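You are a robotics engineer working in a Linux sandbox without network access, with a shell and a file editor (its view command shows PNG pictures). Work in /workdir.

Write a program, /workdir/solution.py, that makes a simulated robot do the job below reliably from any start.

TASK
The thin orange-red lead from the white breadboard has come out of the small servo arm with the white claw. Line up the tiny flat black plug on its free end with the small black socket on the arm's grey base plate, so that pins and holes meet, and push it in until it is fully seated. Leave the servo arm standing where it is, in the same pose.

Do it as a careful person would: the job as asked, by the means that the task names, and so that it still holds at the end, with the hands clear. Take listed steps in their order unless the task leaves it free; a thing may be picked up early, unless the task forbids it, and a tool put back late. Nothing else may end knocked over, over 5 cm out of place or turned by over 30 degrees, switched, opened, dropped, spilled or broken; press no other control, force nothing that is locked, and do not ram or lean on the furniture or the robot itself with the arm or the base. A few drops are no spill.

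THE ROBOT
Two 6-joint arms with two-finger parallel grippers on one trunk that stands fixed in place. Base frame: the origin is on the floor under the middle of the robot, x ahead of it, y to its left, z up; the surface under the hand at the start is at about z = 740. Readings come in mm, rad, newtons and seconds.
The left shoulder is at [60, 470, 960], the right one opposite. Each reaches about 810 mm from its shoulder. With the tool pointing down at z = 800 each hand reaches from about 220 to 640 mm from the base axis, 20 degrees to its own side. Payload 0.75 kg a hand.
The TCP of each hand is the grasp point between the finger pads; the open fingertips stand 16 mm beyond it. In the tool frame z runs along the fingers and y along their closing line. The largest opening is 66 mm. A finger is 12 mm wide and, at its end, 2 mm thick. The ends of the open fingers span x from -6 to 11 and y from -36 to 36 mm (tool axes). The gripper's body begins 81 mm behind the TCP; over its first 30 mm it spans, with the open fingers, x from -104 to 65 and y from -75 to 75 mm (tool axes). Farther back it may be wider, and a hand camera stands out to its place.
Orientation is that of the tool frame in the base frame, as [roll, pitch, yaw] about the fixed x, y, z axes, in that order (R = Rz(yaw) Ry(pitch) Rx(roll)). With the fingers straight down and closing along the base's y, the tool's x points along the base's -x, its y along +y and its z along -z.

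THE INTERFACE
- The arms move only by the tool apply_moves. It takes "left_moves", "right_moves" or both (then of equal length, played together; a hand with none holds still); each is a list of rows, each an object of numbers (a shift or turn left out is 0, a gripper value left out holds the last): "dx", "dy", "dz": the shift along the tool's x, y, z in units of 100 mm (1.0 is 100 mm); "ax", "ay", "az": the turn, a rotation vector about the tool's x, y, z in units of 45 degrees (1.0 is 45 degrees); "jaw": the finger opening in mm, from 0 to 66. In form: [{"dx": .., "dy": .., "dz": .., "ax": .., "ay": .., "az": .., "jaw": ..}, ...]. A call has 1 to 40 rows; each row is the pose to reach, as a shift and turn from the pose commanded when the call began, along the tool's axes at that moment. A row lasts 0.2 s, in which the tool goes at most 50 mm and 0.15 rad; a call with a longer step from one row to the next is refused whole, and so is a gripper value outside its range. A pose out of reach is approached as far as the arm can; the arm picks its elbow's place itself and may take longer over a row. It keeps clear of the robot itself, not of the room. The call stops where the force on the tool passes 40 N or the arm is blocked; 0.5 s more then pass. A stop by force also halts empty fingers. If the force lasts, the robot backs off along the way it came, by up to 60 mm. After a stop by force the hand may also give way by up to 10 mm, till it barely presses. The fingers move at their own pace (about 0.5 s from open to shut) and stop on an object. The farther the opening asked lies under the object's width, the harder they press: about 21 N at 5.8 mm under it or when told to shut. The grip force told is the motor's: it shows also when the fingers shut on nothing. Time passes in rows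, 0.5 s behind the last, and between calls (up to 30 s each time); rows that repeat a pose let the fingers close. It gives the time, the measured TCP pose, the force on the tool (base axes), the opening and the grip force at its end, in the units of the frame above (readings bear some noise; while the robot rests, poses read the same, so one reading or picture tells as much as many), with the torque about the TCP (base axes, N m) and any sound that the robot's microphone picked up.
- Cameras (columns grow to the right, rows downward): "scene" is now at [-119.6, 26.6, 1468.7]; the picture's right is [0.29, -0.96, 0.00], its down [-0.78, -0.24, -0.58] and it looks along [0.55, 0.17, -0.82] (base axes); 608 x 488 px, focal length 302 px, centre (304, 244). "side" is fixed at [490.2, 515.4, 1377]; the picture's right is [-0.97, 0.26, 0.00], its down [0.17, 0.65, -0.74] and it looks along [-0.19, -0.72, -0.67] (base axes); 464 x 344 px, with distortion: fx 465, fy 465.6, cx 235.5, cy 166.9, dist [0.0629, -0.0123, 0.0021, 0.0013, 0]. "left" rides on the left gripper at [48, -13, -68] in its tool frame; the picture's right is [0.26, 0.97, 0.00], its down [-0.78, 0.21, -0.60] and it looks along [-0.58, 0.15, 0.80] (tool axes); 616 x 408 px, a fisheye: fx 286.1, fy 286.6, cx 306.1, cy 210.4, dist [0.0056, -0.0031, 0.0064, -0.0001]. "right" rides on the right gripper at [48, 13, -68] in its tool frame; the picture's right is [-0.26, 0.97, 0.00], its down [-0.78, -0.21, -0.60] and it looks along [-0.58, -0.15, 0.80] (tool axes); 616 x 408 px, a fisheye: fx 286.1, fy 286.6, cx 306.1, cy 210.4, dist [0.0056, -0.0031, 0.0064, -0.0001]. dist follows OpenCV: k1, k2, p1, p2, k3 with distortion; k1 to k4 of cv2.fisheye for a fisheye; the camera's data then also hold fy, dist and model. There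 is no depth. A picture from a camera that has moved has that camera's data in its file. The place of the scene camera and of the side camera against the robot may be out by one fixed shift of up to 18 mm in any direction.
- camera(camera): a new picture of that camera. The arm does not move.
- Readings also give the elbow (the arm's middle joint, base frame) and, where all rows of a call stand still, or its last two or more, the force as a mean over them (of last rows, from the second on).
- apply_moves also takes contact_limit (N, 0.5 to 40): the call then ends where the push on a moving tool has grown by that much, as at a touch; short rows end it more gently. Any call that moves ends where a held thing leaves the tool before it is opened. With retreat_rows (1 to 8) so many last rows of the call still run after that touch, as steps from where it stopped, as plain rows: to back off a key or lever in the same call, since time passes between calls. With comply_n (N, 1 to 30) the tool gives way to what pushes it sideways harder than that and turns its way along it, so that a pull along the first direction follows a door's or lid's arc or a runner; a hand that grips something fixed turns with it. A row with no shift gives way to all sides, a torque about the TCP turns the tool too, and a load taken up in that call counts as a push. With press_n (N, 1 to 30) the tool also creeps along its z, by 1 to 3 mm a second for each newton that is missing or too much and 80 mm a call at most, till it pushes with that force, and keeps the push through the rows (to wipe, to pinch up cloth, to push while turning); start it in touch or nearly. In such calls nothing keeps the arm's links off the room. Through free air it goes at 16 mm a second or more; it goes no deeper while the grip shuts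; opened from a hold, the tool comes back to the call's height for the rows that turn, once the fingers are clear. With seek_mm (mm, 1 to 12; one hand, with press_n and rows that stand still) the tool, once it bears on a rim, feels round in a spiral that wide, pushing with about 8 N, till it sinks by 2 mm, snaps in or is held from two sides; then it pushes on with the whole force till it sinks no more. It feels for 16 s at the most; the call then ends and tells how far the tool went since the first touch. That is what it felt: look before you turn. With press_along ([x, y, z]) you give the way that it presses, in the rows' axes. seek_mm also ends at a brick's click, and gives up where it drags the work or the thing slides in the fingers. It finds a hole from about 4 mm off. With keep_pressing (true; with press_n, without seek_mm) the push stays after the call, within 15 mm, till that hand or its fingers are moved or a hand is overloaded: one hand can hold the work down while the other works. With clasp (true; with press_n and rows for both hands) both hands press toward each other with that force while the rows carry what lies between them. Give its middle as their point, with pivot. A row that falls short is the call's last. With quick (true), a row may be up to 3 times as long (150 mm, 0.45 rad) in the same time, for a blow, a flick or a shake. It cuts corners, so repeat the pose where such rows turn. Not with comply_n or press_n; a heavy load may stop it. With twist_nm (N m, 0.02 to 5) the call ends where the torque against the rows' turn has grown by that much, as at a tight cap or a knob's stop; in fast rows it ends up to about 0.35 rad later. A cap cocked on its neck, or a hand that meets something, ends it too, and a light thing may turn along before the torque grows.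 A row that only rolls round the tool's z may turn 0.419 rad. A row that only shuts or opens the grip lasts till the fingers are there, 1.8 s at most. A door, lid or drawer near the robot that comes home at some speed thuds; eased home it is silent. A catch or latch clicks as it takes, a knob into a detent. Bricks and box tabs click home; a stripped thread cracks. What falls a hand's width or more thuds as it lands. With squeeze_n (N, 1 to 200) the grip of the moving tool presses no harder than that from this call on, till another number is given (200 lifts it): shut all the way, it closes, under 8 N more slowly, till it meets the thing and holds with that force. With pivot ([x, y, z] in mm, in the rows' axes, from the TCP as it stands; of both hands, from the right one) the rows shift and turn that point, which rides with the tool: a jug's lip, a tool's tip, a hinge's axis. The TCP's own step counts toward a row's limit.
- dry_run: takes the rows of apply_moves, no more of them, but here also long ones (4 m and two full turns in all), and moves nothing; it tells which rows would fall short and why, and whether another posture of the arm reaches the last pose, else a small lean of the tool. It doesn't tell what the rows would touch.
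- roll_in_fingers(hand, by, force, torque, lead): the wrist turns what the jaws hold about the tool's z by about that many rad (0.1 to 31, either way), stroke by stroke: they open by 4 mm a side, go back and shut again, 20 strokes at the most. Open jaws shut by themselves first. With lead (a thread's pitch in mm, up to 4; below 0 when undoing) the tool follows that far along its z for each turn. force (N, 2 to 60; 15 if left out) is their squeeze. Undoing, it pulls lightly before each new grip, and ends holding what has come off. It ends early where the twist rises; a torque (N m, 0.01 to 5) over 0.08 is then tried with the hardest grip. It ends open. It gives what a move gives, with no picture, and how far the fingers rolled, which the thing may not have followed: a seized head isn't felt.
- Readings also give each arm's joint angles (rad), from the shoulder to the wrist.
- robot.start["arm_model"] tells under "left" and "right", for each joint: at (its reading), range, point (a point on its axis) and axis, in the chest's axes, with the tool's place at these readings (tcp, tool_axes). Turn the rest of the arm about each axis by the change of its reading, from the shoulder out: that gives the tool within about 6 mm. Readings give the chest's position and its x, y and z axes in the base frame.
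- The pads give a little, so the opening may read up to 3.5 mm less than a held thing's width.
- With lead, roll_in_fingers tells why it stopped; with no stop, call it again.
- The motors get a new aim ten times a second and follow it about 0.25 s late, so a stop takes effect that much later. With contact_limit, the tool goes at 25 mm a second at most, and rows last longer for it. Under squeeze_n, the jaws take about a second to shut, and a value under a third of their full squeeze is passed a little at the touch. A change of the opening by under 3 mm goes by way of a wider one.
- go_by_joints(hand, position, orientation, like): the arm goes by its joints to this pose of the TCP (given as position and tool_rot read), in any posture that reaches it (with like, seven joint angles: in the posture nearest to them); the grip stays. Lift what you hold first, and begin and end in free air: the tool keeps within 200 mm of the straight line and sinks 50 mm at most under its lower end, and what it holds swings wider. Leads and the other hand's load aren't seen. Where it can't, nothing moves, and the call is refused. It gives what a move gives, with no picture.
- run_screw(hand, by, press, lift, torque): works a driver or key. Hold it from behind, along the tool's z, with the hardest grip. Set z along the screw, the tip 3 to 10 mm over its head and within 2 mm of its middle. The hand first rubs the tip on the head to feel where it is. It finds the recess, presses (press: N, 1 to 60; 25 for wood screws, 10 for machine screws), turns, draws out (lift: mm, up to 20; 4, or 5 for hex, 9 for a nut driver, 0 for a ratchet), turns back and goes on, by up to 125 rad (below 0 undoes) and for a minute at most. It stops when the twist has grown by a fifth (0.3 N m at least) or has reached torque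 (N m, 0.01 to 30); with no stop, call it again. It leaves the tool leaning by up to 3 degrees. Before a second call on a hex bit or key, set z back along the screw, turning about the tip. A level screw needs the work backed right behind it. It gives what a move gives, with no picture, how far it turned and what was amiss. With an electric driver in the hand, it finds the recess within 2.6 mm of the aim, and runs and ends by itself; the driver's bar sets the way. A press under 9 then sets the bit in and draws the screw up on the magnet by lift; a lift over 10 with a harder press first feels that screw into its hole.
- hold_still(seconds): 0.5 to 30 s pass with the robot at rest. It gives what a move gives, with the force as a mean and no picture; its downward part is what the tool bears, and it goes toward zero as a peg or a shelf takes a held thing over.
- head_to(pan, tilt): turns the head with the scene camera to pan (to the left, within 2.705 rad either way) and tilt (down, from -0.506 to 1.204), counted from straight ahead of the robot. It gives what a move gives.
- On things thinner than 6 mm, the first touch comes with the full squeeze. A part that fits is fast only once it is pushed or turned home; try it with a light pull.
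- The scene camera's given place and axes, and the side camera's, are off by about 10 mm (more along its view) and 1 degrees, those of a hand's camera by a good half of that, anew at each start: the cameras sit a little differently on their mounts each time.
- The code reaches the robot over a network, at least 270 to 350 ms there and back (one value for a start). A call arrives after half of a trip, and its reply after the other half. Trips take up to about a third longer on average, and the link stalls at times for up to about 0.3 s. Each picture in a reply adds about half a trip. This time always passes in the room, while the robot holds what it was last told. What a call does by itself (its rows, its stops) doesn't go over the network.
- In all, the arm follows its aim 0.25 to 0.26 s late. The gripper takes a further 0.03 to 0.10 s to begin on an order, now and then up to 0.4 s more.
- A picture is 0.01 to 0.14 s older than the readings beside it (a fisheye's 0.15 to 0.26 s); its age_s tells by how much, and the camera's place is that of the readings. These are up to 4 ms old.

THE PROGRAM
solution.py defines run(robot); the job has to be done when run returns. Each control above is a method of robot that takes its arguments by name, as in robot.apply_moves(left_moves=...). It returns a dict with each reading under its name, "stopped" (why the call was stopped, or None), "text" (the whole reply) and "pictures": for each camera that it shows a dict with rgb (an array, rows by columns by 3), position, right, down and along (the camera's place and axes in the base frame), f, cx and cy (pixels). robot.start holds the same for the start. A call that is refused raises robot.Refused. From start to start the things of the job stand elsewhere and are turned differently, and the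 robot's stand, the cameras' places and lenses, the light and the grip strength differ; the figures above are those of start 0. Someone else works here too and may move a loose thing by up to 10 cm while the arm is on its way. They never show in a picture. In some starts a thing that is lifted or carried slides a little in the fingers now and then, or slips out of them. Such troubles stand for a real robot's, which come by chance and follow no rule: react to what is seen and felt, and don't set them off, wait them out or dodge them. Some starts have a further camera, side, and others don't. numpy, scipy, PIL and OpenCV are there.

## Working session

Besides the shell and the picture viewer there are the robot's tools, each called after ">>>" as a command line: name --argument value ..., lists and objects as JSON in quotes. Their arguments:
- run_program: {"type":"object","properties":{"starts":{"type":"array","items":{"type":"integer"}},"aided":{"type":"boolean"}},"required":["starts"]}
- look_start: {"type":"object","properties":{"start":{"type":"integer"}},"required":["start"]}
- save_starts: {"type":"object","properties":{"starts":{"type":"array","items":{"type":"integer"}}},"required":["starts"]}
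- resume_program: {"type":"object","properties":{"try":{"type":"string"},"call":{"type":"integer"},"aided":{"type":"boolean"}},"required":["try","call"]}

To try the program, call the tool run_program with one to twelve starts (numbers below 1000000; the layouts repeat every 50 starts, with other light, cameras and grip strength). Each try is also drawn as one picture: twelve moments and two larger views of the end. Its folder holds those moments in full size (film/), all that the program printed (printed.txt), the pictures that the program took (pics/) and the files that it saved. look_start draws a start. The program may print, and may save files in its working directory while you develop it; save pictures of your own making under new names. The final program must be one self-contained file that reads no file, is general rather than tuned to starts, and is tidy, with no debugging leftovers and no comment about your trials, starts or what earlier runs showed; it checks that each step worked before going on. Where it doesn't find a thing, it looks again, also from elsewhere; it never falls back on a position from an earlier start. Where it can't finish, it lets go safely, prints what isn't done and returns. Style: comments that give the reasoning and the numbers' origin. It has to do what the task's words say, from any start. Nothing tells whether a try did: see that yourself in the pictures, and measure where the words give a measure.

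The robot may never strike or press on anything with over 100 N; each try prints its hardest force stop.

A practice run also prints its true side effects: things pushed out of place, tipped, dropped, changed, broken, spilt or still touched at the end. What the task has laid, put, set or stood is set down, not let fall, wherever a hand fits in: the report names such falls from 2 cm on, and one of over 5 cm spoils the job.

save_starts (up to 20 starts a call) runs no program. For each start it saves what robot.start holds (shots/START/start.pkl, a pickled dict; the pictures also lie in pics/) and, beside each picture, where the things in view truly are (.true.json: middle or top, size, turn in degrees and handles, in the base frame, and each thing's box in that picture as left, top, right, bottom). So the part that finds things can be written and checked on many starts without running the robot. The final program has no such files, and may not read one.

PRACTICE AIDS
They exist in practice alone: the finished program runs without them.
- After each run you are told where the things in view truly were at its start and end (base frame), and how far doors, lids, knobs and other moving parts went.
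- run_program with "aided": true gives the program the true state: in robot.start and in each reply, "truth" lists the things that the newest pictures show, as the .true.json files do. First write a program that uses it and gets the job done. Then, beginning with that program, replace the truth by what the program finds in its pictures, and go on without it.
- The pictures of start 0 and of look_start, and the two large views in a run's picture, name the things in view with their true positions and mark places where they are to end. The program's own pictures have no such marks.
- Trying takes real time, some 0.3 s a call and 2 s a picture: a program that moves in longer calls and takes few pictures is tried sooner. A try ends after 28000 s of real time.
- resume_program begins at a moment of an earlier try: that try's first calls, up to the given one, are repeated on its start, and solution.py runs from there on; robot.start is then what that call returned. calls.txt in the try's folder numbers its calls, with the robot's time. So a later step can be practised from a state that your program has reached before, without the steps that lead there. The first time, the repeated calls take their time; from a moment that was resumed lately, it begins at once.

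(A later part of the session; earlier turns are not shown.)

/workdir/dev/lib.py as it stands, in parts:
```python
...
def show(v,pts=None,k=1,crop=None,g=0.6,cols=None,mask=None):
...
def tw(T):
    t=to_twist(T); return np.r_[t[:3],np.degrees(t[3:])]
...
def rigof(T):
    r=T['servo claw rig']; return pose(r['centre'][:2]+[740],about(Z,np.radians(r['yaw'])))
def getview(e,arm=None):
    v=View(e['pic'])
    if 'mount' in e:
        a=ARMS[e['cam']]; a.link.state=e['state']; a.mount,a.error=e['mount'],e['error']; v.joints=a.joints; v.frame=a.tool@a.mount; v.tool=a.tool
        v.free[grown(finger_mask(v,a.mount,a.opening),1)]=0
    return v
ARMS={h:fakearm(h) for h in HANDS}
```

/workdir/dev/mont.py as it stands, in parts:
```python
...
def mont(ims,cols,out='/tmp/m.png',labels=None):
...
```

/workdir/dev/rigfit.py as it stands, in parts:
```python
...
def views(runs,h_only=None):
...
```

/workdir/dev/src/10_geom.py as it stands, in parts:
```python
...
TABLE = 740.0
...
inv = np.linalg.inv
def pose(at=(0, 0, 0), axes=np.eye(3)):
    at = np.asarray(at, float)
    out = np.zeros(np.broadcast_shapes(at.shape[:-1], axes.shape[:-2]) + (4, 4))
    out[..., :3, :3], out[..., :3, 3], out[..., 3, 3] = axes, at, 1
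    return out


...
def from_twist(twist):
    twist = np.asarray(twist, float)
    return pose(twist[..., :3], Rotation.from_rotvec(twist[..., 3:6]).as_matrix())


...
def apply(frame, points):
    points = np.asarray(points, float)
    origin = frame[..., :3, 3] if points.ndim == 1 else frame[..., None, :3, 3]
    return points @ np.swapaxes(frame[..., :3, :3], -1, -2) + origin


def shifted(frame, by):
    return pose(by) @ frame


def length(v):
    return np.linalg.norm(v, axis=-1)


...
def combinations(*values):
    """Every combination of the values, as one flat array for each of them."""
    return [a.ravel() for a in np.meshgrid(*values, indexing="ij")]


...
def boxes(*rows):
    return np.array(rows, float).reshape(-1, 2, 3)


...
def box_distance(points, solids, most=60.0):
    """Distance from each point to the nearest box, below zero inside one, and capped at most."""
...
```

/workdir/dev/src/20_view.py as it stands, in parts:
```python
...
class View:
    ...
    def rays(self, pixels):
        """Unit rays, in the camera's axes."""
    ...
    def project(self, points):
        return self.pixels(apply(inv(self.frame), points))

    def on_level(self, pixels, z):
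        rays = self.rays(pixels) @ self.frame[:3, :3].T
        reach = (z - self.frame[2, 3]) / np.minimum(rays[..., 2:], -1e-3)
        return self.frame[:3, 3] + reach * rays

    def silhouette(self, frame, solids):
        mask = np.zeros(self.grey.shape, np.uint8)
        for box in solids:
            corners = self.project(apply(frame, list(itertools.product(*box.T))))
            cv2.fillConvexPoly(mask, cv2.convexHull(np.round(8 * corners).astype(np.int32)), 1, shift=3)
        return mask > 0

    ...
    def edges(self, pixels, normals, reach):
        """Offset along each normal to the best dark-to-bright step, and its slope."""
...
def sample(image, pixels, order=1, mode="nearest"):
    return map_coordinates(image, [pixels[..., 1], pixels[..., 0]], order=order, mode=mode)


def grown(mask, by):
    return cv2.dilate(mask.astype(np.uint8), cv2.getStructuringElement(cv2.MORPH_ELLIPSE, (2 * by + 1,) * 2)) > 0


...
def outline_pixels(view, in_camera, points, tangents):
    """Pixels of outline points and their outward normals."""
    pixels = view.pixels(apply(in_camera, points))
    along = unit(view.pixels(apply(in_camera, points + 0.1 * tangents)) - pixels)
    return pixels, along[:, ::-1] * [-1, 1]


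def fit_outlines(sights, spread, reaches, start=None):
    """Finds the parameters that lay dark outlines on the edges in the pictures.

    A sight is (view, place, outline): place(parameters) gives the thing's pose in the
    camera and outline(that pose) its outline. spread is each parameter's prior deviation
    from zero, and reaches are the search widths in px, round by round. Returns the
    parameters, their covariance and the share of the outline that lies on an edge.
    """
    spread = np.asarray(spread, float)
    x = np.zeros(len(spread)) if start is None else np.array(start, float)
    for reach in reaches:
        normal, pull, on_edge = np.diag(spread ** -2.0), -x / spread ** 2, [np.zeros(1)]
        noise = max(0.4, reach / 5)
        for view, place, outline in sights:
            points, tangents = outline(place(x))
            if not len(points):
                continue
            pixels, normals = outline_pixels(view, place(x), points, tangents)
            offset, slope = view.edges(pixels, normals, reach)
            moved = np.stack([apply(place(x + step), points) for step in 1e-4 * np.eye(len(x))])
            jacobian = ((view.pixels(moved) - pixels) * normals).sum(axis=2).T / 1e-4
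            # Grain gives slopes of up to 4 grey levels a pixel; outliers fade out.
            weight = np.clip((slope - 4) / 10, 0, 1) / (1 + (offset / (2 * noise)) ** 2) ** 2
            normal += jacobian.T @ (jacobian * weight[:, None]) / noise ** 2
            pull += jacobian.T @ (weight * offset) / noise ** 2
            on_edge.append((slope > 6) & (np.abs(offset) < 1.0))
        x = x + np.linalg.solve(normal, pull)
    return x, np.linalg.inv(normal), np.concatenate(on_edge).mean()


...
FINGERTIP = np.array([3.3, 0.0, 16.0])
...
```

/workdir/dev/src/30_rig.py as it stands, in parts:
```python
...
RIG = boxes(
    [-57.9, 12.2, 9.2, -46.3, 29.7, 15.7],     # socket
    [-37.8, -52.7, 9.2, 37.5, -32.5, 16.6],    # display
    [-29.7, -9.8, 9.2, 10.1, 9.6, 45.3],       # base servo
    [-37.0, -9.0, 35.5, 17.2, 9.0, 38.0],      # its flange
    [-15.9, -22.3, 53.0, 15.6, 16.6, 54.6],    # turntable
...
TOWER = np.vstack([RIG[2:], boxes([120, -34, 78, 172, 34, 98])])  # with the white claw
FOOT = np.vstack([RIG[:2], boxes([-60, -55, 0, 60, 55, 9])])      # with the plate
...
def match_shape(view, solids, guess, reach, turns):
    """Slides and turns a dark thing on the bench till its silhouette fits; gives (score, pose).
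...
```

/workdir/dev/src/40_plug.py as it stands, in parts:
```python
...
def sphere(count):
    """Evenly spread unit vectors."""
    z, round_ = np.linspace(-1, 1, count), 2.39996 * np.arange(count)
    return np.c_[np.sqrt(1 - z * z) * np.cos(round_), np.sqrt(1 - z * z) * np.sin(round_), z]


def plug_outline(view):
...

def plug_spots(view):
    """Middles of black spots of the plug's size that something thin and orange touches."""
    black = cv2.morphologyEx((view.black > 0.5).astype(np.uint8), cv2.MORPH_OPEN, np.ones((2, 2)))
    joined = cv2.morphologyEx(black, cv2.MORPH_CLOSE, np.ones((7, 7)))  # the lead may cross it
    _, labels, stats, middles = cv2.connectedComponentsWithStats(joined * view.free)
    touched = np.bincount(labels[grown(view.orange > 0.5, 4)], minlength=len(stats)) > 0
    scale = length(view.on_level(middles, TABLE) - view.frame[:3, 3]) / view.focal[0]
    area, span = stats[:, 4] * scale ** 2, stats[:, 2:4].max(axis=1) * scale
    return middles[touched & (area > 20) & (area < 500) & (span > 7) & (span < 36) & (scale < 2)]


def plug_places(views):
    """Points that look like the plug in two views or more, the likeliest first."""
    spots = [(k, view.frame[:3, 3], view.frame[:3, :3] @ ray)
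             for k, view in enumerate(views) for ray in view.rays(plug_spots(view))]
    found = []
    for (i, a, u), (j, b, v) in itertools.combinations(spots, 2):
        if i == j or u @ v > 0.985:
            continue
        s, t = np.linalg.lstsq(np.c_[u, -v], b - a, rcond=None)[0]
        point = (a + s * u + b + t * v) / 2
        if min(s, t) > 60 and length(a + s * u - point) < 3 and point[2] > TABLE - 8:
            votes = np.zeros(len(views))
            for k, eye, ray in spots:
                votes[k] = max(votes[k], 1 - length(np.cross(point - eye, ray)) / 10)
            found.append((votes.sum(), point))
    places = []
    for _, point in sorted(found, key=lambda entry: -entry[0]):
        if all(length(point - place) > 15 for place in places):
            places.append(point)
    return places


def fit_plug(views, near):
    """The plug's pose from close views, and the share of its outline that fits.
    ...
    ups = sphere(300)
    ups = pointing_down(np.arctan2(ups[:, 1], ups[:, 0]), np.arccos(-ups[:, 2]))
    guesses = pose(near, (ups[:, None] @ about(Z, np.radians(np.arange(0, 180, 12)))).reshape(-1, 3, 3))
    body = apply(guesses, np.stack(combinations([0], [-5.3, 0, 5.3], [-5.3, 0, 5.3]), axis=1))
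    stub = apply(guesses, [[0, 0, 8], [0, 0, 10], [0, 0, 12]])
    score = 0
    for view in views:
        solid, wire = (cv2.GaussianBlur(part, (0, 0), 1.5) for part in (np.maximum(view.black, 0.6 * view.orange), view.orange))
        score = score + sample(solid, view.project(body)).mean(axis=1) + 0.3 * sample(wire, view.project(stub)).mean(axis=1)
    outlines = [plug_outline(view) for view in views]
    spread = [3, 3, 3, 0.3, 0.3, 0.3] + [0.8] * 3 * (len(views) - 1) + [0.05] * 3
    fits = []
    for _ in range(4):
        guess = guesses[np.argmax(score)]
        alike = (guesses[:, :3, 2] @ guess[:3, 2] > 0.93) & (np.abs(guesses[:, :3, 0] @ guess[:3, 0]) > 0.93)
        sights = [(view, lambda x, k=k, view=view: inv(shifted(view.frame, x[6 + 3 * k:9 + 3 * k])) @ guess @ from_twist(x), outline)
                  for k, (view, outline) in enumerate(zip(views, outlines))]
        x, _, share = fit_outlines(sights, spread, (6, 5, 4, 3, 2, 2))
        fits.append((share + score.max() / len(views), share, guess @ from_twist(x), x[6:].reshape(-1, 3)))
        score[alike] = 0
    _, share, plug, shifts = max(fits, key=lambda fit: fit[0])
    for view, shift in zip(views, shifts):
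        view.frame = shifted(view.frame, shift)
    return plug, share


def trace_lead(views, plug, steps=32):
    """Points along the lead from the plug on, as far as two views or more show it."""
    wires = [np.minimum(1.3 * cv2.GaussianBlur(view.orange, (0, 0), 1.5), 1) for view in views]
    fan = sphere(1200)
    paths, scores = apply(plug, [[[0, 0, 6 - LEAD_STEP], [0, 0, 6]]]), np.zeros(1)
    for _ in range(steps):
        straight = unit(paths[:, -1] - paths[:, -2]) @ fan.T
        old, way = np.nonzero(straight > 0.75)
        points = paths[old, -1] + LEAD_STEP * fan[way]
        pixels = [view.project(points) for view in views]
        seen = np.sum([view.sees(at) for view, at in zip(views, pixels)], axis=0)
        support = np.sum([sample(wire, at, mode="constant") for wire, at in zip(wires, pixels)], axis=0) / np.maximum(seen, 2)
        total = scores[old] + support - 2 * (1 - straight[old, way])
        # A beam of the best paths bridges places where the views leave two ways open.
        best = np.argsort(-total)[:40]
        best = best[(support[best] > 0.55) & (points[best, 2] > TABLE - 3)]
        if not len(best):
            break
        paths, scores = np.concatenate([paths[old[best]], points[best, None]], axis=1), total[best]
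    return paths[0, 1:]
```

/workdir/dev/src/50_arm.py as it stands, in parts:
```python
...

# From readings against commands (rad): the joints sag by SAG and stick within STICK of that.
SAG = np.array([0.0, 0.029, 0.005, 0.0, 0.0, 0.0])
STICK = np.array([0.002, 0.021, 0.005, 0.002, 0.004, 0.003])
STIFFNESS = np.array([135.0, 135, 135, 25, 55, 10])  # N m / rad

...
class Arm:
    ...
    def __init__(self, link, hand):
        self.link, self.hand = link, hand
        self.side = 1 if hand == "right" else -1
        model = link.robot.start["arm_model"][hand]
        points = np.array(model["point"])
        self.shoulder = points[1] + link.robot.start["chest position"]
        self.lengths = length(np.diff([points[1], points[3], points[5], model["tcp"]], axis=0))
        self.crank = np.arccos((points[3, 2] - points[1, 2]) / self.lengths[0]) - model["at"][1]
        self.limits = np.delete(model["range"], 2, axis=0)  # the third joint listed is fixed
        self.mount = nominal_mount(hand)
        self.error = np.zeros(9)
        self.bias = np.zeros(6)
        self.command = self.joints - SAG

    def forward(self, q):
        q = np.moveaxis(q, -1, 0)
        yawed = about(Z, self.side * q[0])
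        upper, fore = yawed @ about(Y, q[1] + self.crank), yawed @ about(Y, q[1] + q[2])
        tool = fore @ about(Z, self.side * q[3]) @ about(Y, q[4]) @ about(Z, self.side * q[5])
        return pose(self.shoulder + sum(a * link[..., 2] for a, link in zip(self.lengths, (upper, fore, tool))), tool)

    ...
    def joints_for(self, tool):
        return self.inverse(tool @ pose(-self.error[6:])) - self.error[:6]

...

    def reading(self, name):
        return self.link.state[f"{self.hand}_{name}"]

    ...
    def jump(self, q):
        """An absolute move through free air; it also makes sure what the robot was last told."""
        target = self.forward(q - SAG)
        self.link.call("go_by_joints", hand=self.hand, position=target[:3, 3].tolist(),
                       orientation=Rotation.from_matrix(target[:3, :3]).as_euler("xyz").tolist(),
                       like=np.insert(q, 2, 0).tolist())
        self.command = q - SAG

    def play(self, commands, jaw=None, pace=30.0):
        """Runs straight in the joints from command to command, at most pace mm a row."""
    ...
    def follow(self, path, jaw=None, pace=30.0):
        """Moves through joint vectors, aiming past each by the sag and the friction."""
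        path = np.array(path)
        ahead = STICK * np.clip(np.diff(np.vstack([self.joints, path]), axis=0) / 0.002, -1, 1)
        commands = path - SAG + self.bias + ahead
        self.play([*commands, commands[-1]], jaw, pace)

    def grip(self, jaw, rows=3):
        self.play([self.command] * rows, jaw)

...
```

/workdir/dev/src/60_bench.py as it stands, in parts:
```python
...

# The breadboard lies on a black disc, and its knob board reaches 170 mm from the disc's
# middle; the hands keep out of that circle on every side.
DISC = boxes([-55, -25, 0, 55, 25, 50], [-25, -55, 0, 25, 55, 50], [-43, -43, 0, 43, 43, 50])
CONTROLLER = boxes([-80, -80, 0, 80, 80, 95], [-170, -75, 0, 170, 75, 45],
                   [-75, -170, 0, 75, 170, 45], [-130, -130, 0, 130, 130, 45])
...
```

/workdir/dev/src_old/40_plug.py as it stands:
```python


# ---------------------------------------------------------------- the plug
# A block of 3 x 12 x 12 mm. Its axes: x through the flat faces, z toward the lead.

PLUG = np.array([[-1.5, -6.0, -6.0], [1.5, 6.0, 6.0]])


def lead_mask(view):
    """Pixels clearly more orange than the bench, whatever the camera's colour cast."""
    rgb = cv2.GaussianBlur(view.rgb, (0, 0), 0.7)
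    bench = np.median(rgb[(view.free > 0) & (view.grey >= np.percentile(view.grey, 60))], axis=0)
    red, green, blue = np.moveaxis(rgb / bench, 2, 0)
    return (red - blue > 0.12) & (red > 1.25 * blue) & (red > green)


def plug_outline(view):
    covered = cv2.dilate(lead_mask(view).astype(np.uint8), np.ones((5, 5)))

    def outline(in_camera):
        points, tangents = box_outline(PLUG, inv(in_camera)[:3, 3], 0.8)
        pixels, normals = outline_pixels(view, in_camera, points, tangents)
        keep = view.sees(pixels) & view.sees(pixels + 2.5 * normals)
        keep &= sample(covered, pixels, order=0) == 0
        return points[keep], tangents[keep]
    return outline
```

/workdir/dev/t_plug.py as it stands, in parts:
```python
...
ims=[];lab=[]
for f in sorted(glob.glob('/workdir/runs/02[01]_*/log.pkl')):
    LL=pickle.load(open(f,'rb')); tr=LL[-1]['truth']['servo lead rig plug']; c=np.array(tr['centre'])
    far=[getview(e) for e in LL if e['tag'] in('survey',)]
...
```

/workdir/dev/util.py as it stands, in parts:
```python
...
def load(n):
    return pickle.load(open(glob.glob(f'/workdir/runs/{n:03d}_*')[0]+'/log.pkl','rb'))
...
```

View /tmp/m.png

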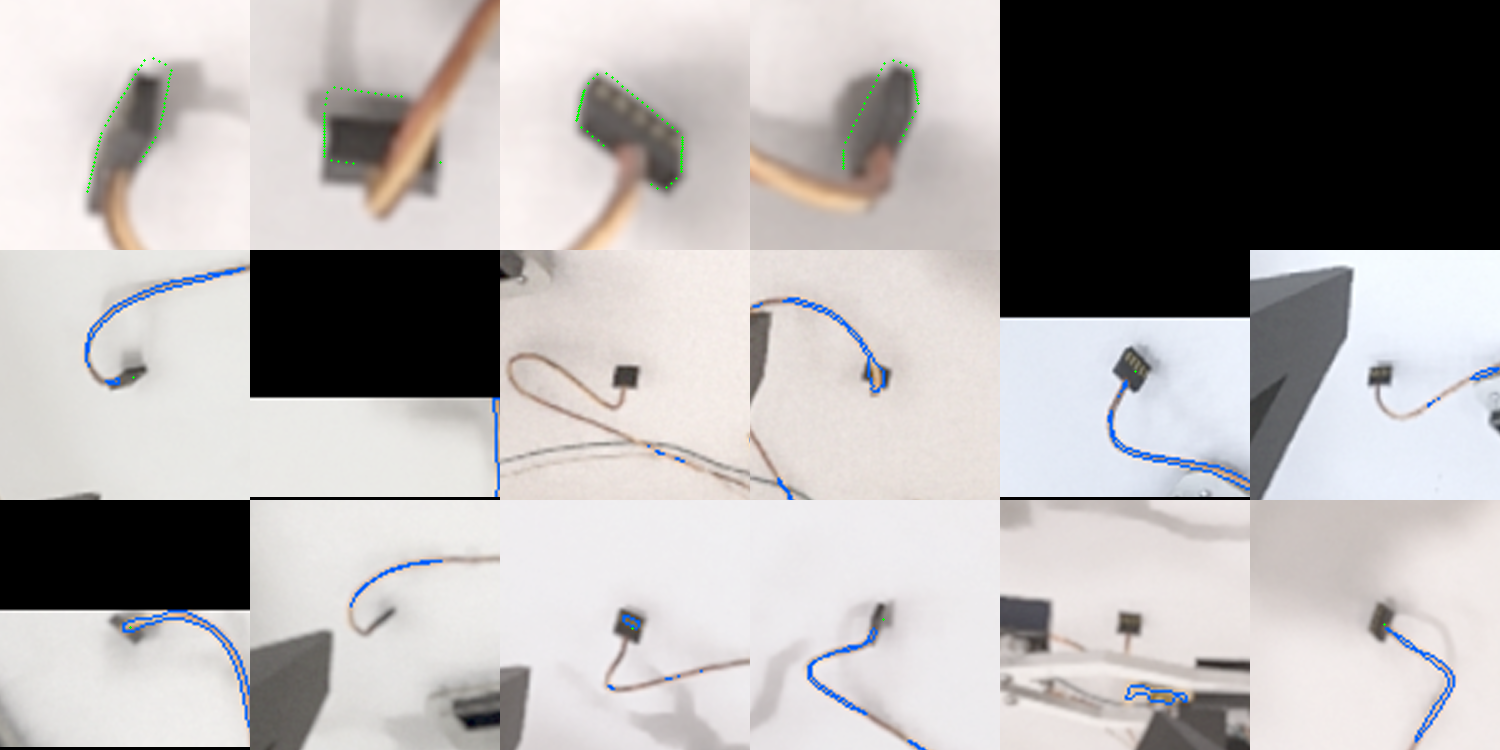

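```bash
cd /workdir/dev; python3 - <<'EOF'
s=open('/workdir/dev/src/40_plug.py').read()
a=s.index('def plug_spots'); b=s.index('def plug_places')
s=s[:a]+'''def plug_spots(view):
    """Middles of lone black spots of the plug's size, and how surely a lead runs up to each."""
    black = (view.black > 0.5).astype(np.uint8)
    joined = cv2.morphologyEx(black, cv2.MORPH_OPEN, np.ones((2, 2)))
    joined = cv2.morphologyEx(joined, cv2.MORPH_CLOSE, np.ones((7, 7)))  # the lead may cross it
    _, labels, stats, middles = cv2.connectedComponentsWithStats(joined * view.free)
    scale = length(view.on_level(middles, TABLE) - view.frame[:3, 3]) / view.focal[0]
    area, span = stats[:, 4] * scale ** 2, stats[:, 2:4].max(axis=1) * scale
    spots = np.flatnonzero((area > 20) & (area < 500) & (span > 7) & (span < 36) & (scale < 4))
    wire, weights = view.orange * ~grown(black, 1), []
    for k in spots:
        (x, y), r = middles[k].astype(int), int(25 / scale[k])
        patch = np.s_[max(y - r, 0):y + r + 1, max(x - r, 0):x + r + 1]
        lead = wire[patch].sum() * scale[k] ** 2
        clutter = black[patch][~grown(labels[patch] == k, 2)].sum() * scale[k] ** 2
        weights.append((0.3 + 0.7 * min(lead / 20, 1)) / (1 + clutter / 100))
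    return middles[spots], np.array(weights)


'''+s[b:]
s=s.replace("view.rays(plug_spots(view))]","view.rays(plug_spots(view)[0])]")
a=s.index('    fits = []\n'); b=s.index('    _, share, plug, shifts')
s=s[:a]+'''    fits = []
    for _ in range(4):
        guess = guesses[np.argmax(score)]
        sights = [(view, lambda x, k=k, view=view: inv(shifted(view.frame, x[6 + 3 * k:9 + 3 * k])) @ guess @ from_twist(x), outline)
                  for k, (view, outline) in enumerate(zip(views, outlines))]
        for lift in (0.0, 1.5, 3.0):  # its shadow draws the first guess toward the foot
            x, _, share = fit_outlines(sights, spread, (5, 4, 3, 2, 2), lift * np.eye(len(spread))[2])
            fits.append((share + score.max() / len(views), share, guess @ from_twist(x), x[6:].reshape(-1, 3)))
        score[(guesses[:, :3, 2] @ guess[:3, 2] > 0.93) & (np.abs(guesses[:, :3, 0] @ guess[:3, 0]) > 0.93)] = 0
'''+s[b:]
open('/workdir/dev/src/40_plug.py','w').write(s)
EOF
sed -i '/far=\[/d; /.far.,/d; /apply(inv(plug),lead/d' t_plug.py; python3 t_plug.py | cut -c1-70
cat > t_far.py <<'EOF'
import sys,time
from lib import *
ims=[]
for f in sorted(glob.glob('/workdir/runs/02[01]_*/log.pkl')):
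    LL=pickle.load(open(f,'rb')); T=LL[-1]['truth']; c=np.array(T['servo lead rig plug']['centre']); rig=rigof(T); con=pose(np.add(T['knob board']['centre'],[76,76,-20]))
    v=getview(LL[0]); t=time.time()
    R=sorted((match_shape(v,RIG,pose([x,y,TABLE]),110,np.radians(np.arange(0,360,10))) for x in (350,550) for y in (-300,-100,100,300)),key=lambda m:-m[0])
    R=[match_shape(v,RIG,g,20,np.radians(np.arange(0,360,6))) for _,g in R]
    D=sorted((match_shape(v,DISC,pose([x,y,TABLE]),110,[0]) for x in (450,650) for y in (-300,-100,100,300,500)),key=lambda m:-m[0])
    print(f.split('/')[-2],round(time.time()-t,1),[(round(s,2),tw(inv(rig)@g)[[0,1,5]].round().tolist()) for s,g in R[:3]],[(round(s,2),(g-con)[:2,3].round().tolist()) for s,g in D[:3]])
    o=[]
    for e in LL:
        if e['tag']=='plug' or e['tag']=='run' and e['cam']!='scene': continue
        w=getview(e); p,wt=plug_spots(w); P=w.on_level(p,746)
        ok=(box_distance(apply(inv(con),P),CONTROLLER)>0)&(P[:,0]>250)&(P[:,0]<750)&(np.abs(P[:,1])<450)&~sample(grown(w.silhouette(rig,np.vstack([TOWER,FOOT])),3),p,order=0)
        near=length(P-c)<(35 if e['cam']=='scene' else 20)
        o.append((e['cam'][0],wt[ok&near].round(1).tolist(),wt[ok&~near].round(1).tolist()))
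    print('    ',str(o).replace('0000001192093','').replace('9999998807907','')[:600])
    p=v.project(c); ims.append(show(v,k=2,crop=(130,100,400,290),g=1))
mont(ims,3)
EOF
python3 t_far.py
```

```text
   left 2 [-0.7  0.6 -0.8] yaw -55.0 tilt 33.0 1.0 33 0.3 0.1 [10 17 1
   right 2 [-0.1  1.5 -2.1] yaw 125.0 tilt 34.0 0.99 25 0.2 0.0 [ 9 16
   left 10 [-0.2 -1.  -0.5] yaw 14.0 tilt 1.0 0.93 33 0.3 0.1 [11 22 2
  none [2]
   left 1 [-0.1  0.2 -0.6] yaw 102.0 tilt 8.0 1.0 29 0.3 0.1 [12 23 28
   right 5 [ 0.5 -1.5 -2. ] yaw 102.0 tilt 7.0 0.99 32 0.2 0.1 [11 22 
   left 2 [ 1.1  0.9 -2.5] yaw 147.0 tilt 24.0 0.68 33 0.3 0.1 [ 9 19 
   right 2 [1.4 0.5 0.8] yaw 143.0 tilt 22.0 0.99 33 0.2 0.1 [12 22 23
   left 6 [-1.1 -0.5 -0.9] yaw 31.0 tilt 2.0 0.95 33 0.3 0.1 [11 22 28
   right 3 [-0.9 -0.5 -1.5] yaw 31.0 tilt 4.0 0.99 21 0.1 0.0 [11 21 2
   left 7 [-0.4  1.6 -0.9] yaw 23.0 tilt 0.0 0.96 33 0.3 0.1 [11 23 28
020_start15 0.7 [(0.53, [-21.0, -20.0, 1.0]), (0.51, [-18.0, -22.0, -1.0]), (0.46, [-439.0, 36.0, -79.0])] [(0.48, [-20.0, 31.0]), (0.43, [-19.0, 29.0]), (0.43, [-185.0, -424.0])]
     [('s', [], []), ('r', [0.8], []), ('r', [0.2], []), ('r', [], []), ('r', [], [0.4]), ('l', [], []), ('l', [], [0.1]), ('l', [], []), ('l', [], []), ('l', [0.9], [0.2]), ('l', [], [])]
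021_start0 0.7 [(0.52, [19.0, 1.0, 1.0]), (0.52, [20.0, 3.0, -3.0]), (0.42, [-305.0, -213.0, 31.0])] [(0.46, [-257.0, -331.0]), (0.43, [-22.0, -14.0]), (0.4, [-253.0, -323.0])]
     [('s', [0.3], [0.3]), ('r', [], []), ('r', [1.0], [0.9]), ('r', [1.0], []), ('r', [], []), ('l', [1.0], []), ('l', [], []), ('l', [1.0], []), ('l', [1.0], []), ('l', [1.0], []), ('l', [], [])]
021_start13 0.6 [(0.58, [17.0, 6.0, -0.0]), (0.58, [17.0, 6.0, -0.0]), (0.41, [-169.0, 343.0, -70.0])] [(0.47, [21.0, -4.0]), (0.32, [-99.0, -365.0]), (0.28, [-152.0, -358.0])]
     [('s', [], []), ('r', [], []), ('r', [0.6], []), ('r', [], []), ('r', [], []), ('l', [], []), ('l', [1.0], []), ('l', [], [0.5]), ('l', [], []), ('l', [0.6], []), ('l', [0.9], [])]
021_start17 0.6 [(0.54, [-3.0, -10.0, -2.0]), (0.53, [-2.0, -10.0, -2.0]), (0.43, [-321.0, -173.0, -42.0])] [(0.48, [-4.0, 6.0]), (0.41, [-207.0, -362.0]), (0.27, [-51.0, 26.0])]
     [('s', [], []), ('r', [1.0], [0.8]), ('r', [], [0.8, 0.2, 0.4]), ('r', [1.0], []), ('r', [], []), ('l', [], []), ('l', [1.0], []), ('l', [1.0], []), ('l', [], []), ('l', [1.0], []), ('l', [1.0], [])]
021_start5 0.7 [(0.63, [-17.0, -12.0, -4.0]), (0.49, [377.0, -311.0, 72.0]), (0.44, [-17.0, -30.0, 14.0])] [(0.46, [-199.0, -465.0]), (0.42, [16.0, 16.0]), (0.34, [1.0, 7.0])]
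     [('s', [0.3], []), ('r', [], [0.2]), ('r', [], [0.1, 0.4]), ('r', [1.0], []), ('r', [], []), ('l', [], []), ('l', [1.0], [0.3]), ('l', [], []), ('l', [], []), ('l', [0.9], [0.7]), ('l', [0.9], [])]
021_start7 0.6 [(0.49, [-12.0, -11.0, 2.0]), (0.5, [-11.0, -12.0, 4.0]), (0.5, [-12.0, -11.0, 4.0])] [(0.48, [2.0, -10.0]), (0.37, [-184.0, -341.0]), (0.33, [-151.0, -352.0])]
     [('s', [0.3], []), ('r', [], []), ('r', [1.0], []), ('r', [], []), ('r', [], []), ('l', [1.0], []), ('l', [], []), ('l', [], []), ('l', [], []), ('l', [], []), ('l', [1.0], [])]
```

View /tmp/m.png

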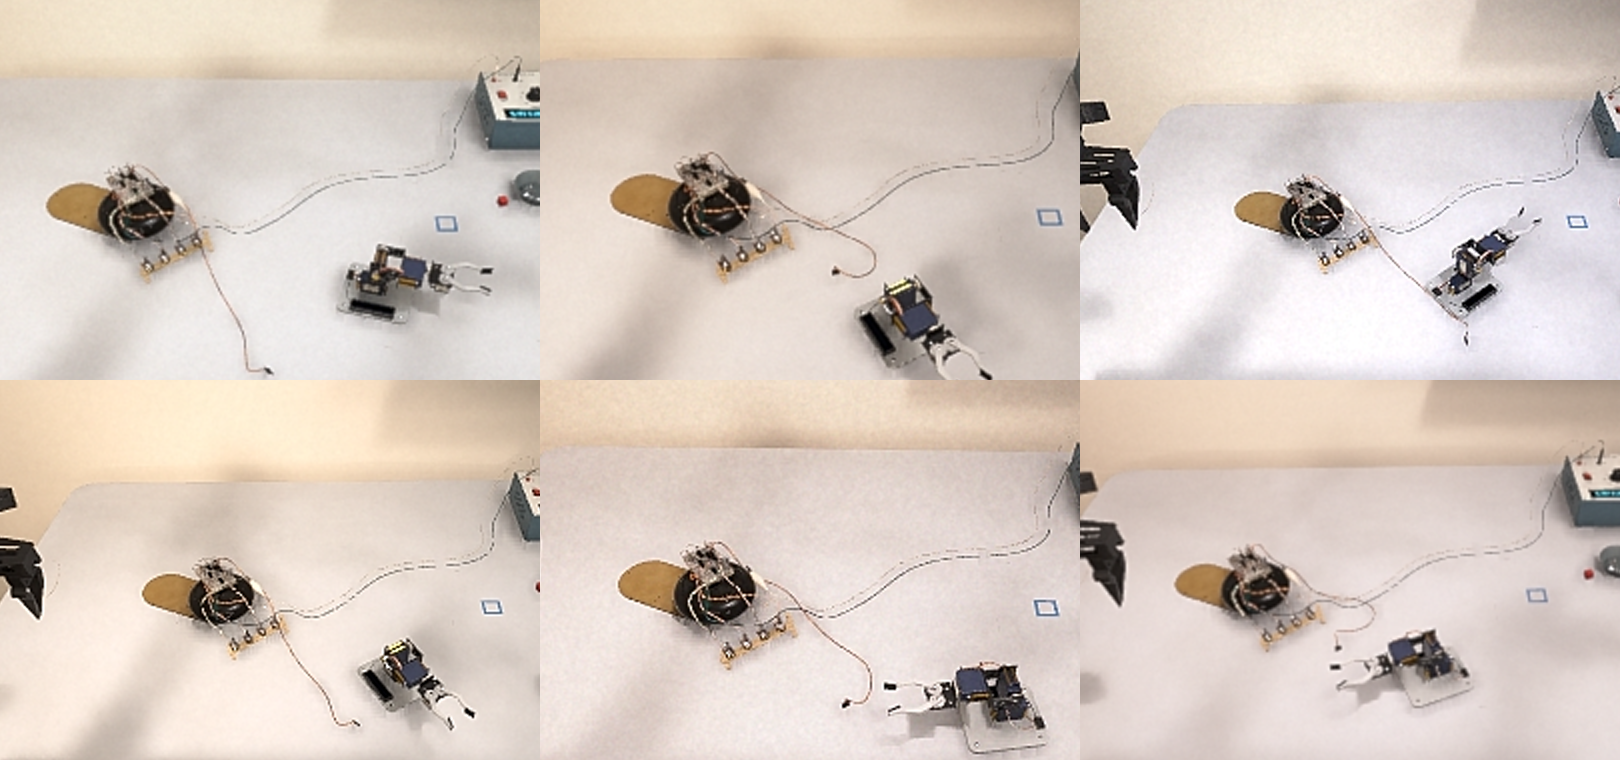

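```bash
cd /workdir/dev; python3 - <<'EOF'
s=open('/workdir/dev/src/40_plug.py').read()
a=s.index('    outlines = [plug_outline'); b=s.index('def trace_lead')
s=s[:a]+'''    outlines = [plug_outline(view) for view in views]
    spread = [3, 3, 3, 0.3, 0.3, 0.3] + [0.8] * 3 * (len(views) - 1) + [0.05] * 3

    def placed(guess, k):
        return lambda x: inv(shifted(views[k].frame, x[6 + 3 * k:9 + 3 * k])) @ guess @ from_twist(x)

    fits = []
    for _ in range(3):
        guess = guesses[np.argmax(score)]
        # The edge of its shadow can hold a fit, so each guess is tried from several sides.
        for offset in np.vstack([np.zeros(3), 2.2 * sphere(9)]) + [0, 0, 1]:
            start = shifted(guess, offset)
            sights = [(view, placed(start, k), outlines[k]) for k, view in enumerate(views)]
            x, _, share = fit_outlines(sights, spread, (5, 4, 3, 2, 2))
            fits.append((share + score.max() / len(views), share, start @ from_twist(x), x[6:].reshape(-1, 3)))
            if share > 0.92:
                break
        score[(guesses[:, :3, 2] @ guess[:3, 2] > 0.93) & (np.abs(guesses[:, :3, 0] @ guess[:3, 0]) > 0.93)] = 0
    _, share, plug, shifts = max(fits, key=lambda fit: fit[0])
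    for view, shift in zip(views, shifts):
        view.frame = shifted(view.frame, shift)
    return plug, share


'''+s[b:]
open('/workdir/dev/src/40_plug.py','w').write(s)
s=open('/workdir/dev/src/60_bench.py').read()
s=s.replace('DISC = boxes([-55, -25, 0, 55, 25, 50], [-25, -55, 0, 25, 55, 50], [-43, -43, 0, 43, 43, 50])','DISC = boxes([-64, -25, 4, 64, 25, 50], [-25, -64, 4, 25, 64, 50], [-49, -49, 4, 49, 49, 50])')
open('/workdir/dev/src/60_bench.py','w').write(s)
s=open('/workdir/dev/src/50_arm.py').read()
s=s.replace('''    def grip(self, jaw''','''    def creep(self, tool, jaw=None, push=(0, 0, 0)):
        """One short, exact step, with the fingertips pushing by push (N).

        What a free step misses by is learnt as bias for the next ones.
        """
        goal = self.joints_for(tool)
        tips = apply(self.forward(goal + 1e-5 * np.eye(7, 6)), FINGERTIP)
        aim = goal + (tips[:6] - tips[6]) / 1e-2 @ push / STIFFNESS
        self.play([aim - SAG + self.bias + STICK * np.clip((aim - self.joints) / 0.002, -1, 1)], jaw)
        if not np.any(push):
            self.bias = np.clip(self.bias + 0.3 * (goal - self.joints), -0.015, 0.015)

    def grip(self, jaw''')
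open('/workdir/dev/src/50_arm.py','w').write(s)
EOF
python3 t_plug.py | cut -c1-62
cat > /tmp/a.py <<'EOF'
import sys; sys.path.insert(0,'/workdir/dev')
from lib import *
a=ARMS['left']
for f in sorted(glob.glob('/workdir/runs/02[01]_*/moves.pkl'))[:4]:
    M=[m for m in pickle.load(open(f,'rb')) if m['tag']=='follow']; R=[]
    for m in M:
        prev=m['c'][-3] if len(m['c'])>2 else m['c0']; d=np.sign(m['c'][-1]-prev); A=ARMS[m['hand']]; T=A.forward(m['q'])
        R.append(np.r_[length(apply(T,[0,0,-199.7])[:2]-A.shoulder[:2]),m['q'][2]-A.crank,length(np.array(m['F'])),d,1000*(m['q']-m['c'][-1])])
    R=np.array(R); print(f[-22:])
    for j in range(6):
        A_=np.c_[np.ones(len(R)),(R[:,0]-550)/100,-R[:,3+j],-R[:,3+j]*(R[:,0]-550)/100]; c=np.linalg.lstsq(A_,R[:,9+j],rcond=None)[0]; print('  ',j,c.round(1),(R[:,9+j]-A_@c).std().round(1),end='')
    print('\n',R[np.argsort(R[:,1])[:7],1:3].T)
EOF
python3 /tmp/a.py
```

```text
   left 2 [-0.7  0.6 -1. ] yaw -55.0 tilt 33.0 0.87 33 0.8 0.1
   right 2 [-0.1  1.4 -2. ] yaw 125.0 tilt 34.0 0.99 25 0.3 0.
   left 10 [ 0.  -0.9  0.3] yaw 17.0 tilt 5.0 0.76 33 0.8 0.1 
  none [2]
   left 1 [-0.1  0.2 -0.6] yaw 102.0 tilt 8.0 1.0 29 0.1 0.1 [
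   right 5 [ 0.5 -1.5 -1.9] yaw 102.0 tilt 7.0 0.99 32 0.3 0.1
   left 2 [ 3.1 -0.9 -0.9] yaw 143.0 tilt 22.0 0.99 33 0.6 0.1
   right 2 [1.4 0.5 0.8] yaw 143.0 tilt 22.0 0.99 33 0.1 0.1 [
   left 6 [-1.1 -0.5 -0.9] yaw 31.0 tilt 2.0 0.94 33 0.3 0.1 [
   right 3 [-1.  -0.5 -1.4] yaw 31.0 tilt 4.0 0.99 22 0.2 0.0 
   left 7 [-0.4  1.6 -0.9] yaw 23.0 tilt 0.0 0.96 33 0.6 0.1 [
/020_start15/moves.pkl
   0 [ 0.5  0.3  2.4 -0.5] 1.5   1 [29.4  5.4 24.2  3.2] 1.8   2 [ 5.2 -0.3  9.7  0.9] 3.5   3 [-0.3 -0.   5.8  2.2] 5.2   4 [-1.4 -1.2  2.5 -0.7] 4.0   5 [-0.7 -0.8  4.5 -0.5] 4.6
 [[ 0.75  0.9   0.92  0.95  0.98  1.04  1.08]
 [27.46 24.63 23.29 27.89 22.98  7.88 25.38]]
s/021_start0/moves.pkl
   0 [-0.4 -0.3  2.7  0.1] 1.2   1 [28.6  4.  24.2  3.4] 1.7   2 [ 8.1  3.2 10.3  2.6] 2.7   3 [2.1 0.7 5.9 1.3] 3.0   4 [-0.2 -0.2  7.6  0.9] 2.4   5 [-3.  -1.2  4.2  0.8] 3.4
 [[ 0.56  0.72  0.79  0.9   0.92  0.98  1.08]
 [28.95 29.06 24.34 20.71  5.86 20.07 23.88]]
/021_start13/moves.pkl
   0 [-0.  -0.3  2.7  0.4] 1.7   1 [30.6  6.9 24.1  4.1] 2.5   2 [ 5.7 -0.9  8.7 -0.1] 3.4   3 [-0.7 -2.   3.8 -0.3] 4.9   4 [ 0.7 -0.2  6.9  1.7] 3.5   5 [-0.1 -0.4  5.3  2.2] 5.3
 [[ 0.48  0.85  0.94  0.95  1.1   1.11  1.15]
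 [30.87 23.36 17.97 22.71 20.59 20.26 14.14]]
/021_start17/moves.pkl
   0 [ 0.  -0.2  2.7 -0.2] 0.9   1 [28.1  4.9 24.2  3.9] 2.2   2 [ 8.9  1.6  7.6 -1. ] 3.3   3 [1.  1.8 4.6 2. ] 3.0   4 [-3.  -3.2  3.8 -1.6] 3.3   5 [ 0.4 -1.   2.6  0.8] 3.2
 [[ 0.81  0.82  0.83  0.91  0.93  0.95  0.99]
 [26.92 23.36 23.36 21.39 20.25 22.01  7.46]]
```

```bash
cd /workdir/dev; python3 - <<'EOF'
s=open('/workdir/dev/src/40_plug.py').read()
a=s.index('        # The edge of its shadow'); b=s.index('        score[(guesses')
s=s[:a]+'''        sights = [(view, placed(guess, k), outlines[k]) for k, view in enumerate(views)]
        x = np.zeros(len(spread))
        for _ in range(2):
            x[6:] -= np.concatenate([view.frame[:3, :3] @ best_slide(view, place(x), outline) for view, place, outline in sights])
            x, _, share = fit_outlines(sights, spread, (3, 2, 2), x)
        fits.append((share + score.max() / len(views), share, guess @ from_twist(x), x[6:].reshape(-1, 3)))
'''+s[b:]
s=s.replace('for _ in range(3):\n        guess','for _ in range(5):\n        guess')
open('/workdir/dev/src/40_plug.py','w').write(s)
s=open('/workdir/dev/src/20_view.py').read()
s=s.replace('''def fit_outlines(''','''def best_slide(view, in_camera, outline, reach=9):
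    """The shift across the line of sight that lays most of a small outline on edges.

    Searching all shifts at once keeps the edge of a shadow from catching one side of it.
    """
    points, tangents = outline(in_camera)
    if not len(points):
        return np.zeros(3)
    pixels, normals = outline_pixels(view, in_camera, points, tangents)
    slides = np.stack(combinations(*[np.arange(-reach, reach + 1.0)] * 2), axis=1)
    outer, inner = (sample(view.grey, pixels + slides[:, None] + side * normals) + 5 for side in (1.5, -1.5))
    slide = slides[np.argmax(np.clip(np.log(outer / inner), 0, 0.4).mean(axis=1))]
    middle = in_camera[:3, 3]
    return view.rays(view.pixels(middle) + slide) * length(middle) - middle


def fit_outlines(''')
open('/workdir/dev/src/20_view.py','w').write(s)
s=open('/workdir/dev/src/50_arm.py').read()
a=s.index('# From readings against'); b=s.index('STIFFNESS =')
s=s[:a]+s[b:]
s=s.replace('''    def reading(self''','''    def command_for(self, q, way=0.0):
        """The command that brings the joints to q when they move by way.

        Readings against commands show a sag and, round it, a band in which a joint sticks
        (rad). At the shoulder both grow with the reach.
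        """
        reach = length(apply(self.forward(q), [0, 0, -self.lengths[2]])[:2] - self.shoulder[:2]) / 550
        sag = np.array([0, 0.029 * reach, 0.006, 0, 0, 0])
        band = np.array([0.002, 0.003 + 0.019 * reach, 0.006, 0.003, 0.004, 0.003])
        return q - sag + self.bias + band * np.clip(way / 0.002, -1, 1)

    def reading(self''')
s=s.replace('self.command = self.joints - SAG','self.command = self.command_for(self.joints)')
s=s.replace('target = self.forward(q - SAG)','target = self.forward(self.command_for(q))').replace('self.command = q - SAG','self.command = self.command_for(q)')
s=s.replace('''        path = np.array(path)
        ahead = STICK * np.clip(np.diff(np.vstack([self.joints, path]), axis=0) / 0.002, -1, 1)
        commands = path - SAG + self.bias + ahead
''','''        commands = [self.command_for(q, q - before) for before, q in zip([self.joints, *path], path)]
''')
s=s.replace('[aim - SAG + self.bias + STICK * np.clip((aim - self.joints) / 0.002, -1, 1)]','[self.command_for(aim, aim - self.joints)]')
open('/workdir/dev/src/50_arm.py','w').write(s)
EOF
python3 t_plug.py | cut -c1-62
```

```text
   left 2 [-0.6  0.7 -0.8] yaw -55.0 tilt 33.0 1.0 33 0.3 0.1 
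   right 2 [-0.1  1.5 -2.1] yaw 125.0 tilt 34.0 0.99 25 0.2 0.
   left 10 [-0.1 -0.7 -0. ] yaw 25.0 tilt 21.0 0.64 33 0.3 0.1
  none [2]
   left 1 [-0.1  0.2 -0.6] yaw 102.0 tilt 8.0 1.0 29 0.3 0.1 [
   right 5 [ 0.5 -1.5 -2. ] yaw 102.0 tilt 8.0 0.99 32 0.2 0.1
   left 2 [ 3.2 -0.9 -0.9] yaw 143.0 tilt 22.0 0.99 33 0.3 0.1
   right 2 [1.4 0.5 0.7] yaw 143.0 tilt 22.0 0.99 33 0.2 0.1 [
   left 6 [-1.1 -0.5 -0.9] yaw 31.0 tilt 2.0 0.94 33 0.3 0.1 [
   right 3 [-0.9 -0.5 -1.4] yaw 31.0 tilt 4.0 0.99 22 0.1 0.0 
   left 7 [-0.4  1.6 -0.9] yaw 23.0 tilt 0.0 0.96 33 0.3 0.1 [
```

```bash
cd /workdir/dev; cat > /tmp/a.py <<'EOF'
import sys; sys.path.insert(0,'/workdir/dev')
from lib import *
import lib
src=open('/workdir/dev/src/40_plug.py').read().replace("        score[(guesses","        print(round(score.max()/len(views),2),round(share,2),guess[:3,2],guess[:3,0],fits[-1][2][:3,2],x[:3])\n        score[(guesses")
exec(src)
LL=pickle.load(open('/workdir/runs/021_start0/log.pkl','rb')); c=np.array(LL[-1]['truth']['servo lead rig plug']['centre'])
V=[getview(e) for e in LL if e['tag']=='plug' and e['cam']=='left']; P=plug_places(V); print(P[0]-c); plug,sh=fit_plug(V,P[0]); ims=[]
for v in V:
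    p=v.project(plug[:3,3]); cr=(p[0]-25,p[1]-25,p[0]+25,p[1]+25); ims.append(show(v,v.project(apply(plug,plug_outline(v)(inv(v.frame)@plug)[0])),k=4,crop=cr))
    o,b=v.orange,v.black; v.rgb=np.dstack([o,b,b])*255; ims.append(show(v,k=4,crop=cr,g=1))
mont(ims,8)
EOF
python3 /tmp/a.py
```

```text
[-0.78  1.7  -1.27]
0.89 0.64 [ 0.04 -0.34  0.94] [0.91 0.41 0.11] [ 0.03 -0.36  0.93] [-0.18 -1.91  1.98]
0.81 0.47 [ 0.15 -0.69  0.71] [0.96 0.28 0.07] [ 0.09 -0.56  0.82] [ 0.09 -1.4   1.57]
0.8 0.38 [ 0.04 -0.34  0.94] [0.66 0.72 0.23] [ 0.02 -0.48  0.88] [-1.11 -1.25  3.06]
0.8 0.46 [ 0.04 -0.34  0.94] [ 1.    0.03 -0.04] [-0.07 -0.43  0.9 ] [ 1.69 -1.4  -0.57]
0.79 0.55 [ 0.33 -0.51 -0.79] [0.93 0.31 0.19] [ 0.38 -0.74 -0.55] [-0.08  1.56  1.28]
```

View /tmp/m.png

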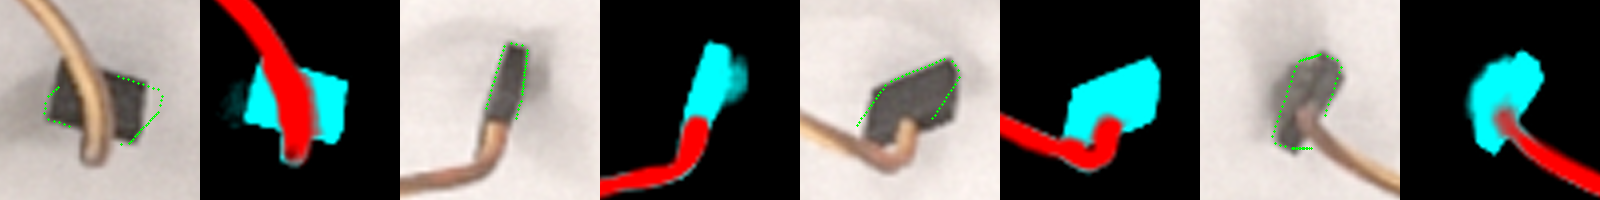

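```bash
cd /workdir/dev; python3 - <<'EOF'
s=open('/workdir/dev/src/40_plug.py').read()
s=s.replace('''        score = score + sample(solid, view.project(body)).mean(axis=1) + 0.3 * sample(wire, view.project(stub)).mean(axis=1)
''','''        on_body, on_stub = view.project(body), view.project(stub)
        score = score + np.max([sample(solid, on_body + slide).mean(axis=1) + 0.3 * sample(wire, on_stub + slide).mean(axis=1)
                                for slide in itertools.product(range(-4, 5, 2), repeat=2)], axis=0)
''')
s=s.replace('''        for _ in range(2):
            x[6:]''','''        for reaches in ((5, 4, 3, 2), (3, 2, 2)):
            x[6:]''').replace("spread, (3, 2, 2), x)","spread, reaches, x)")
open('/workdir/dev/src/40_plug.py','w').write(s)
EOF
python3 t_plug.py | cut -c1-62
cat > /tmp/a.py <<'EOF'
import sys; sys.path.insert(0,'/workdir/dev')
from lib import *
for f in sorted(glob.glob('/workdir/runs/02[01]_*/log.pkl')):
    LL=pickle.load(open(f,'rb')); E=[e for e in LL if e['tag']=='plug' and e['cam']=='left']; V=[getview(e) for e in E]; ref,_=fit_plug(V,plug_places(V)[0]); o=[]
    for n in (3,2):
      for c in itertools.combinations(E,n):
        V=[getview(e) for e in c]; P=plug_places(V)
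        if not P: o.append(None); continue
        p,sh=fit_plug(V,P[0]); o.append((round(sh,2),int(length(p[:3,3]-ref[:3,3])),int(np.degrees(np.arccos(min(1,p[:3,2]@ref[:3,2])))),int(np.degrees(np.arccos(min(1,abs(p[:3,0]@ref[:3,0])))))))
    print(str(o).replace('np.float64',''))
EOF
python3 /tmp/a.py
```

```text
   left 2 [-0.6  0.7 -0.8] yaw 125.0 tilt 33.0 1.0 33 0.5 0.1 
   right 2 [-0.1  1.5 -2.1] yaw -55.0 tilt 34.0 0.99 25 0.3 0.
   left 10 [ 0.3 -1.1 -1.2] yaw -166.0 tilt 6.0 0.84 33 0.5 0.
  none [2]
   left 1 [-0.1  0.2 -0.6] yaw 102.0 tilt 8.0 1.0 29 0.5 0.1 [
   right 5 [ 0.5 -1.5 -2. ] yaw 102.0 tilt 8.0 0.99 32 0.3 0.1
   left 2 [ 3.2 -0.9 -0.9] yaw 143.0 tilt 22.0 0.99 33 0.5 0.1
   right 2 [1.4 0.5 0.7] yaw 143.0 tilt 22.0 0.99 33 0.4 0.1 [
   left 6 [-1.1 -0.5 -0.9] yaw 30.0 tilt 2.0 0.95 33 0.5 0.1 [
   right 3 [-0.9 -0.5 -1.4] yaw -149.0 tilt 176.0 0.99 1 0.2 0
   left 7 [-0.4  1.6 -0.9] yaw 23.0 tilt 0.0 0.96 33 0.5 0.1 [
[((0.99), 0, 0, 0), ((0.99), 0, 0, 0), ((0.99), 0, 0, 0), ((0.99), 0, 0, 0), ((0.99), 1, 0, 0), ((0.99), 0, 0, 0), ((0.99), 0, 0, 0), ((0.99), 1, 1, 1), ((0.99), 0, 0, 0), ((0.99), 0, 0, 0)]
[((0.9), 2, 0, 2), ((0.8), 2, 3, 7), ((0.94), 0, 4, 4), ((0.93), 0, 89, 4), ((0.96), 2, 4, 7), ((0.93), 105, 99, 46), ((0.9), 1, 4, 4), ((0.41), 89, 24, 19), ((0.9), 0, 89, 4), ((0.49), 99, 125, 72)]
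[((0.99), 1, 0, 0), ((0.99), 0, 0, 0), ((0.99), 0, 0, 0), ((0.99), 0, 0, 0), ((0.99), 0, 0, 0), ((0.99), 2, 1, 1), ((0.99), 0, 0, 0), ((0.99), 1, 0, 0), ((0.99), 0, 0, 0), ((0.99), 0, 0, 0)]
[((0.99), 1, 0, 0), ((0.99), 0, 0, 0), ((0.99), 0, 0, 0), ((0.99), 0, 0, 0), ((0.99), 1, 0, 0), ((0.99), 2, 2, 6), ((0.99), 0, 0, 0), ((0.99), 1, 0, 0), ((0.99), 0, 0, 0), ((0.99), 0, 0, 0)]
[((0.94), 1, 0, 0), ((0.98), 0, 0, 2), ((0.92), 0, 0, 0), ((0.97), 0, 0, 1), ((0.98), 0, 1, 2), ((0.92), 2, 0, 1), ((0.58), 135, 120, 55), ((0.98), 2, 0, 1), ((0.99), 0, 0, 1), ((0.95), 0, 1, 1)]
[((0.99), 0, 0, 0), ((0.95), 0, 0, 0), ((0.95), 0, 0, 0), ((0.95), 0, 0, 0), ((0.99), 0, 0, 0), ((0.99), 0, 0, 0), ((0.85), 254, 79, 50), ((0.99), 0, 0, 0), ((0.91), 0, 0, 0), ((0.92), 0, 0, 0)]
```

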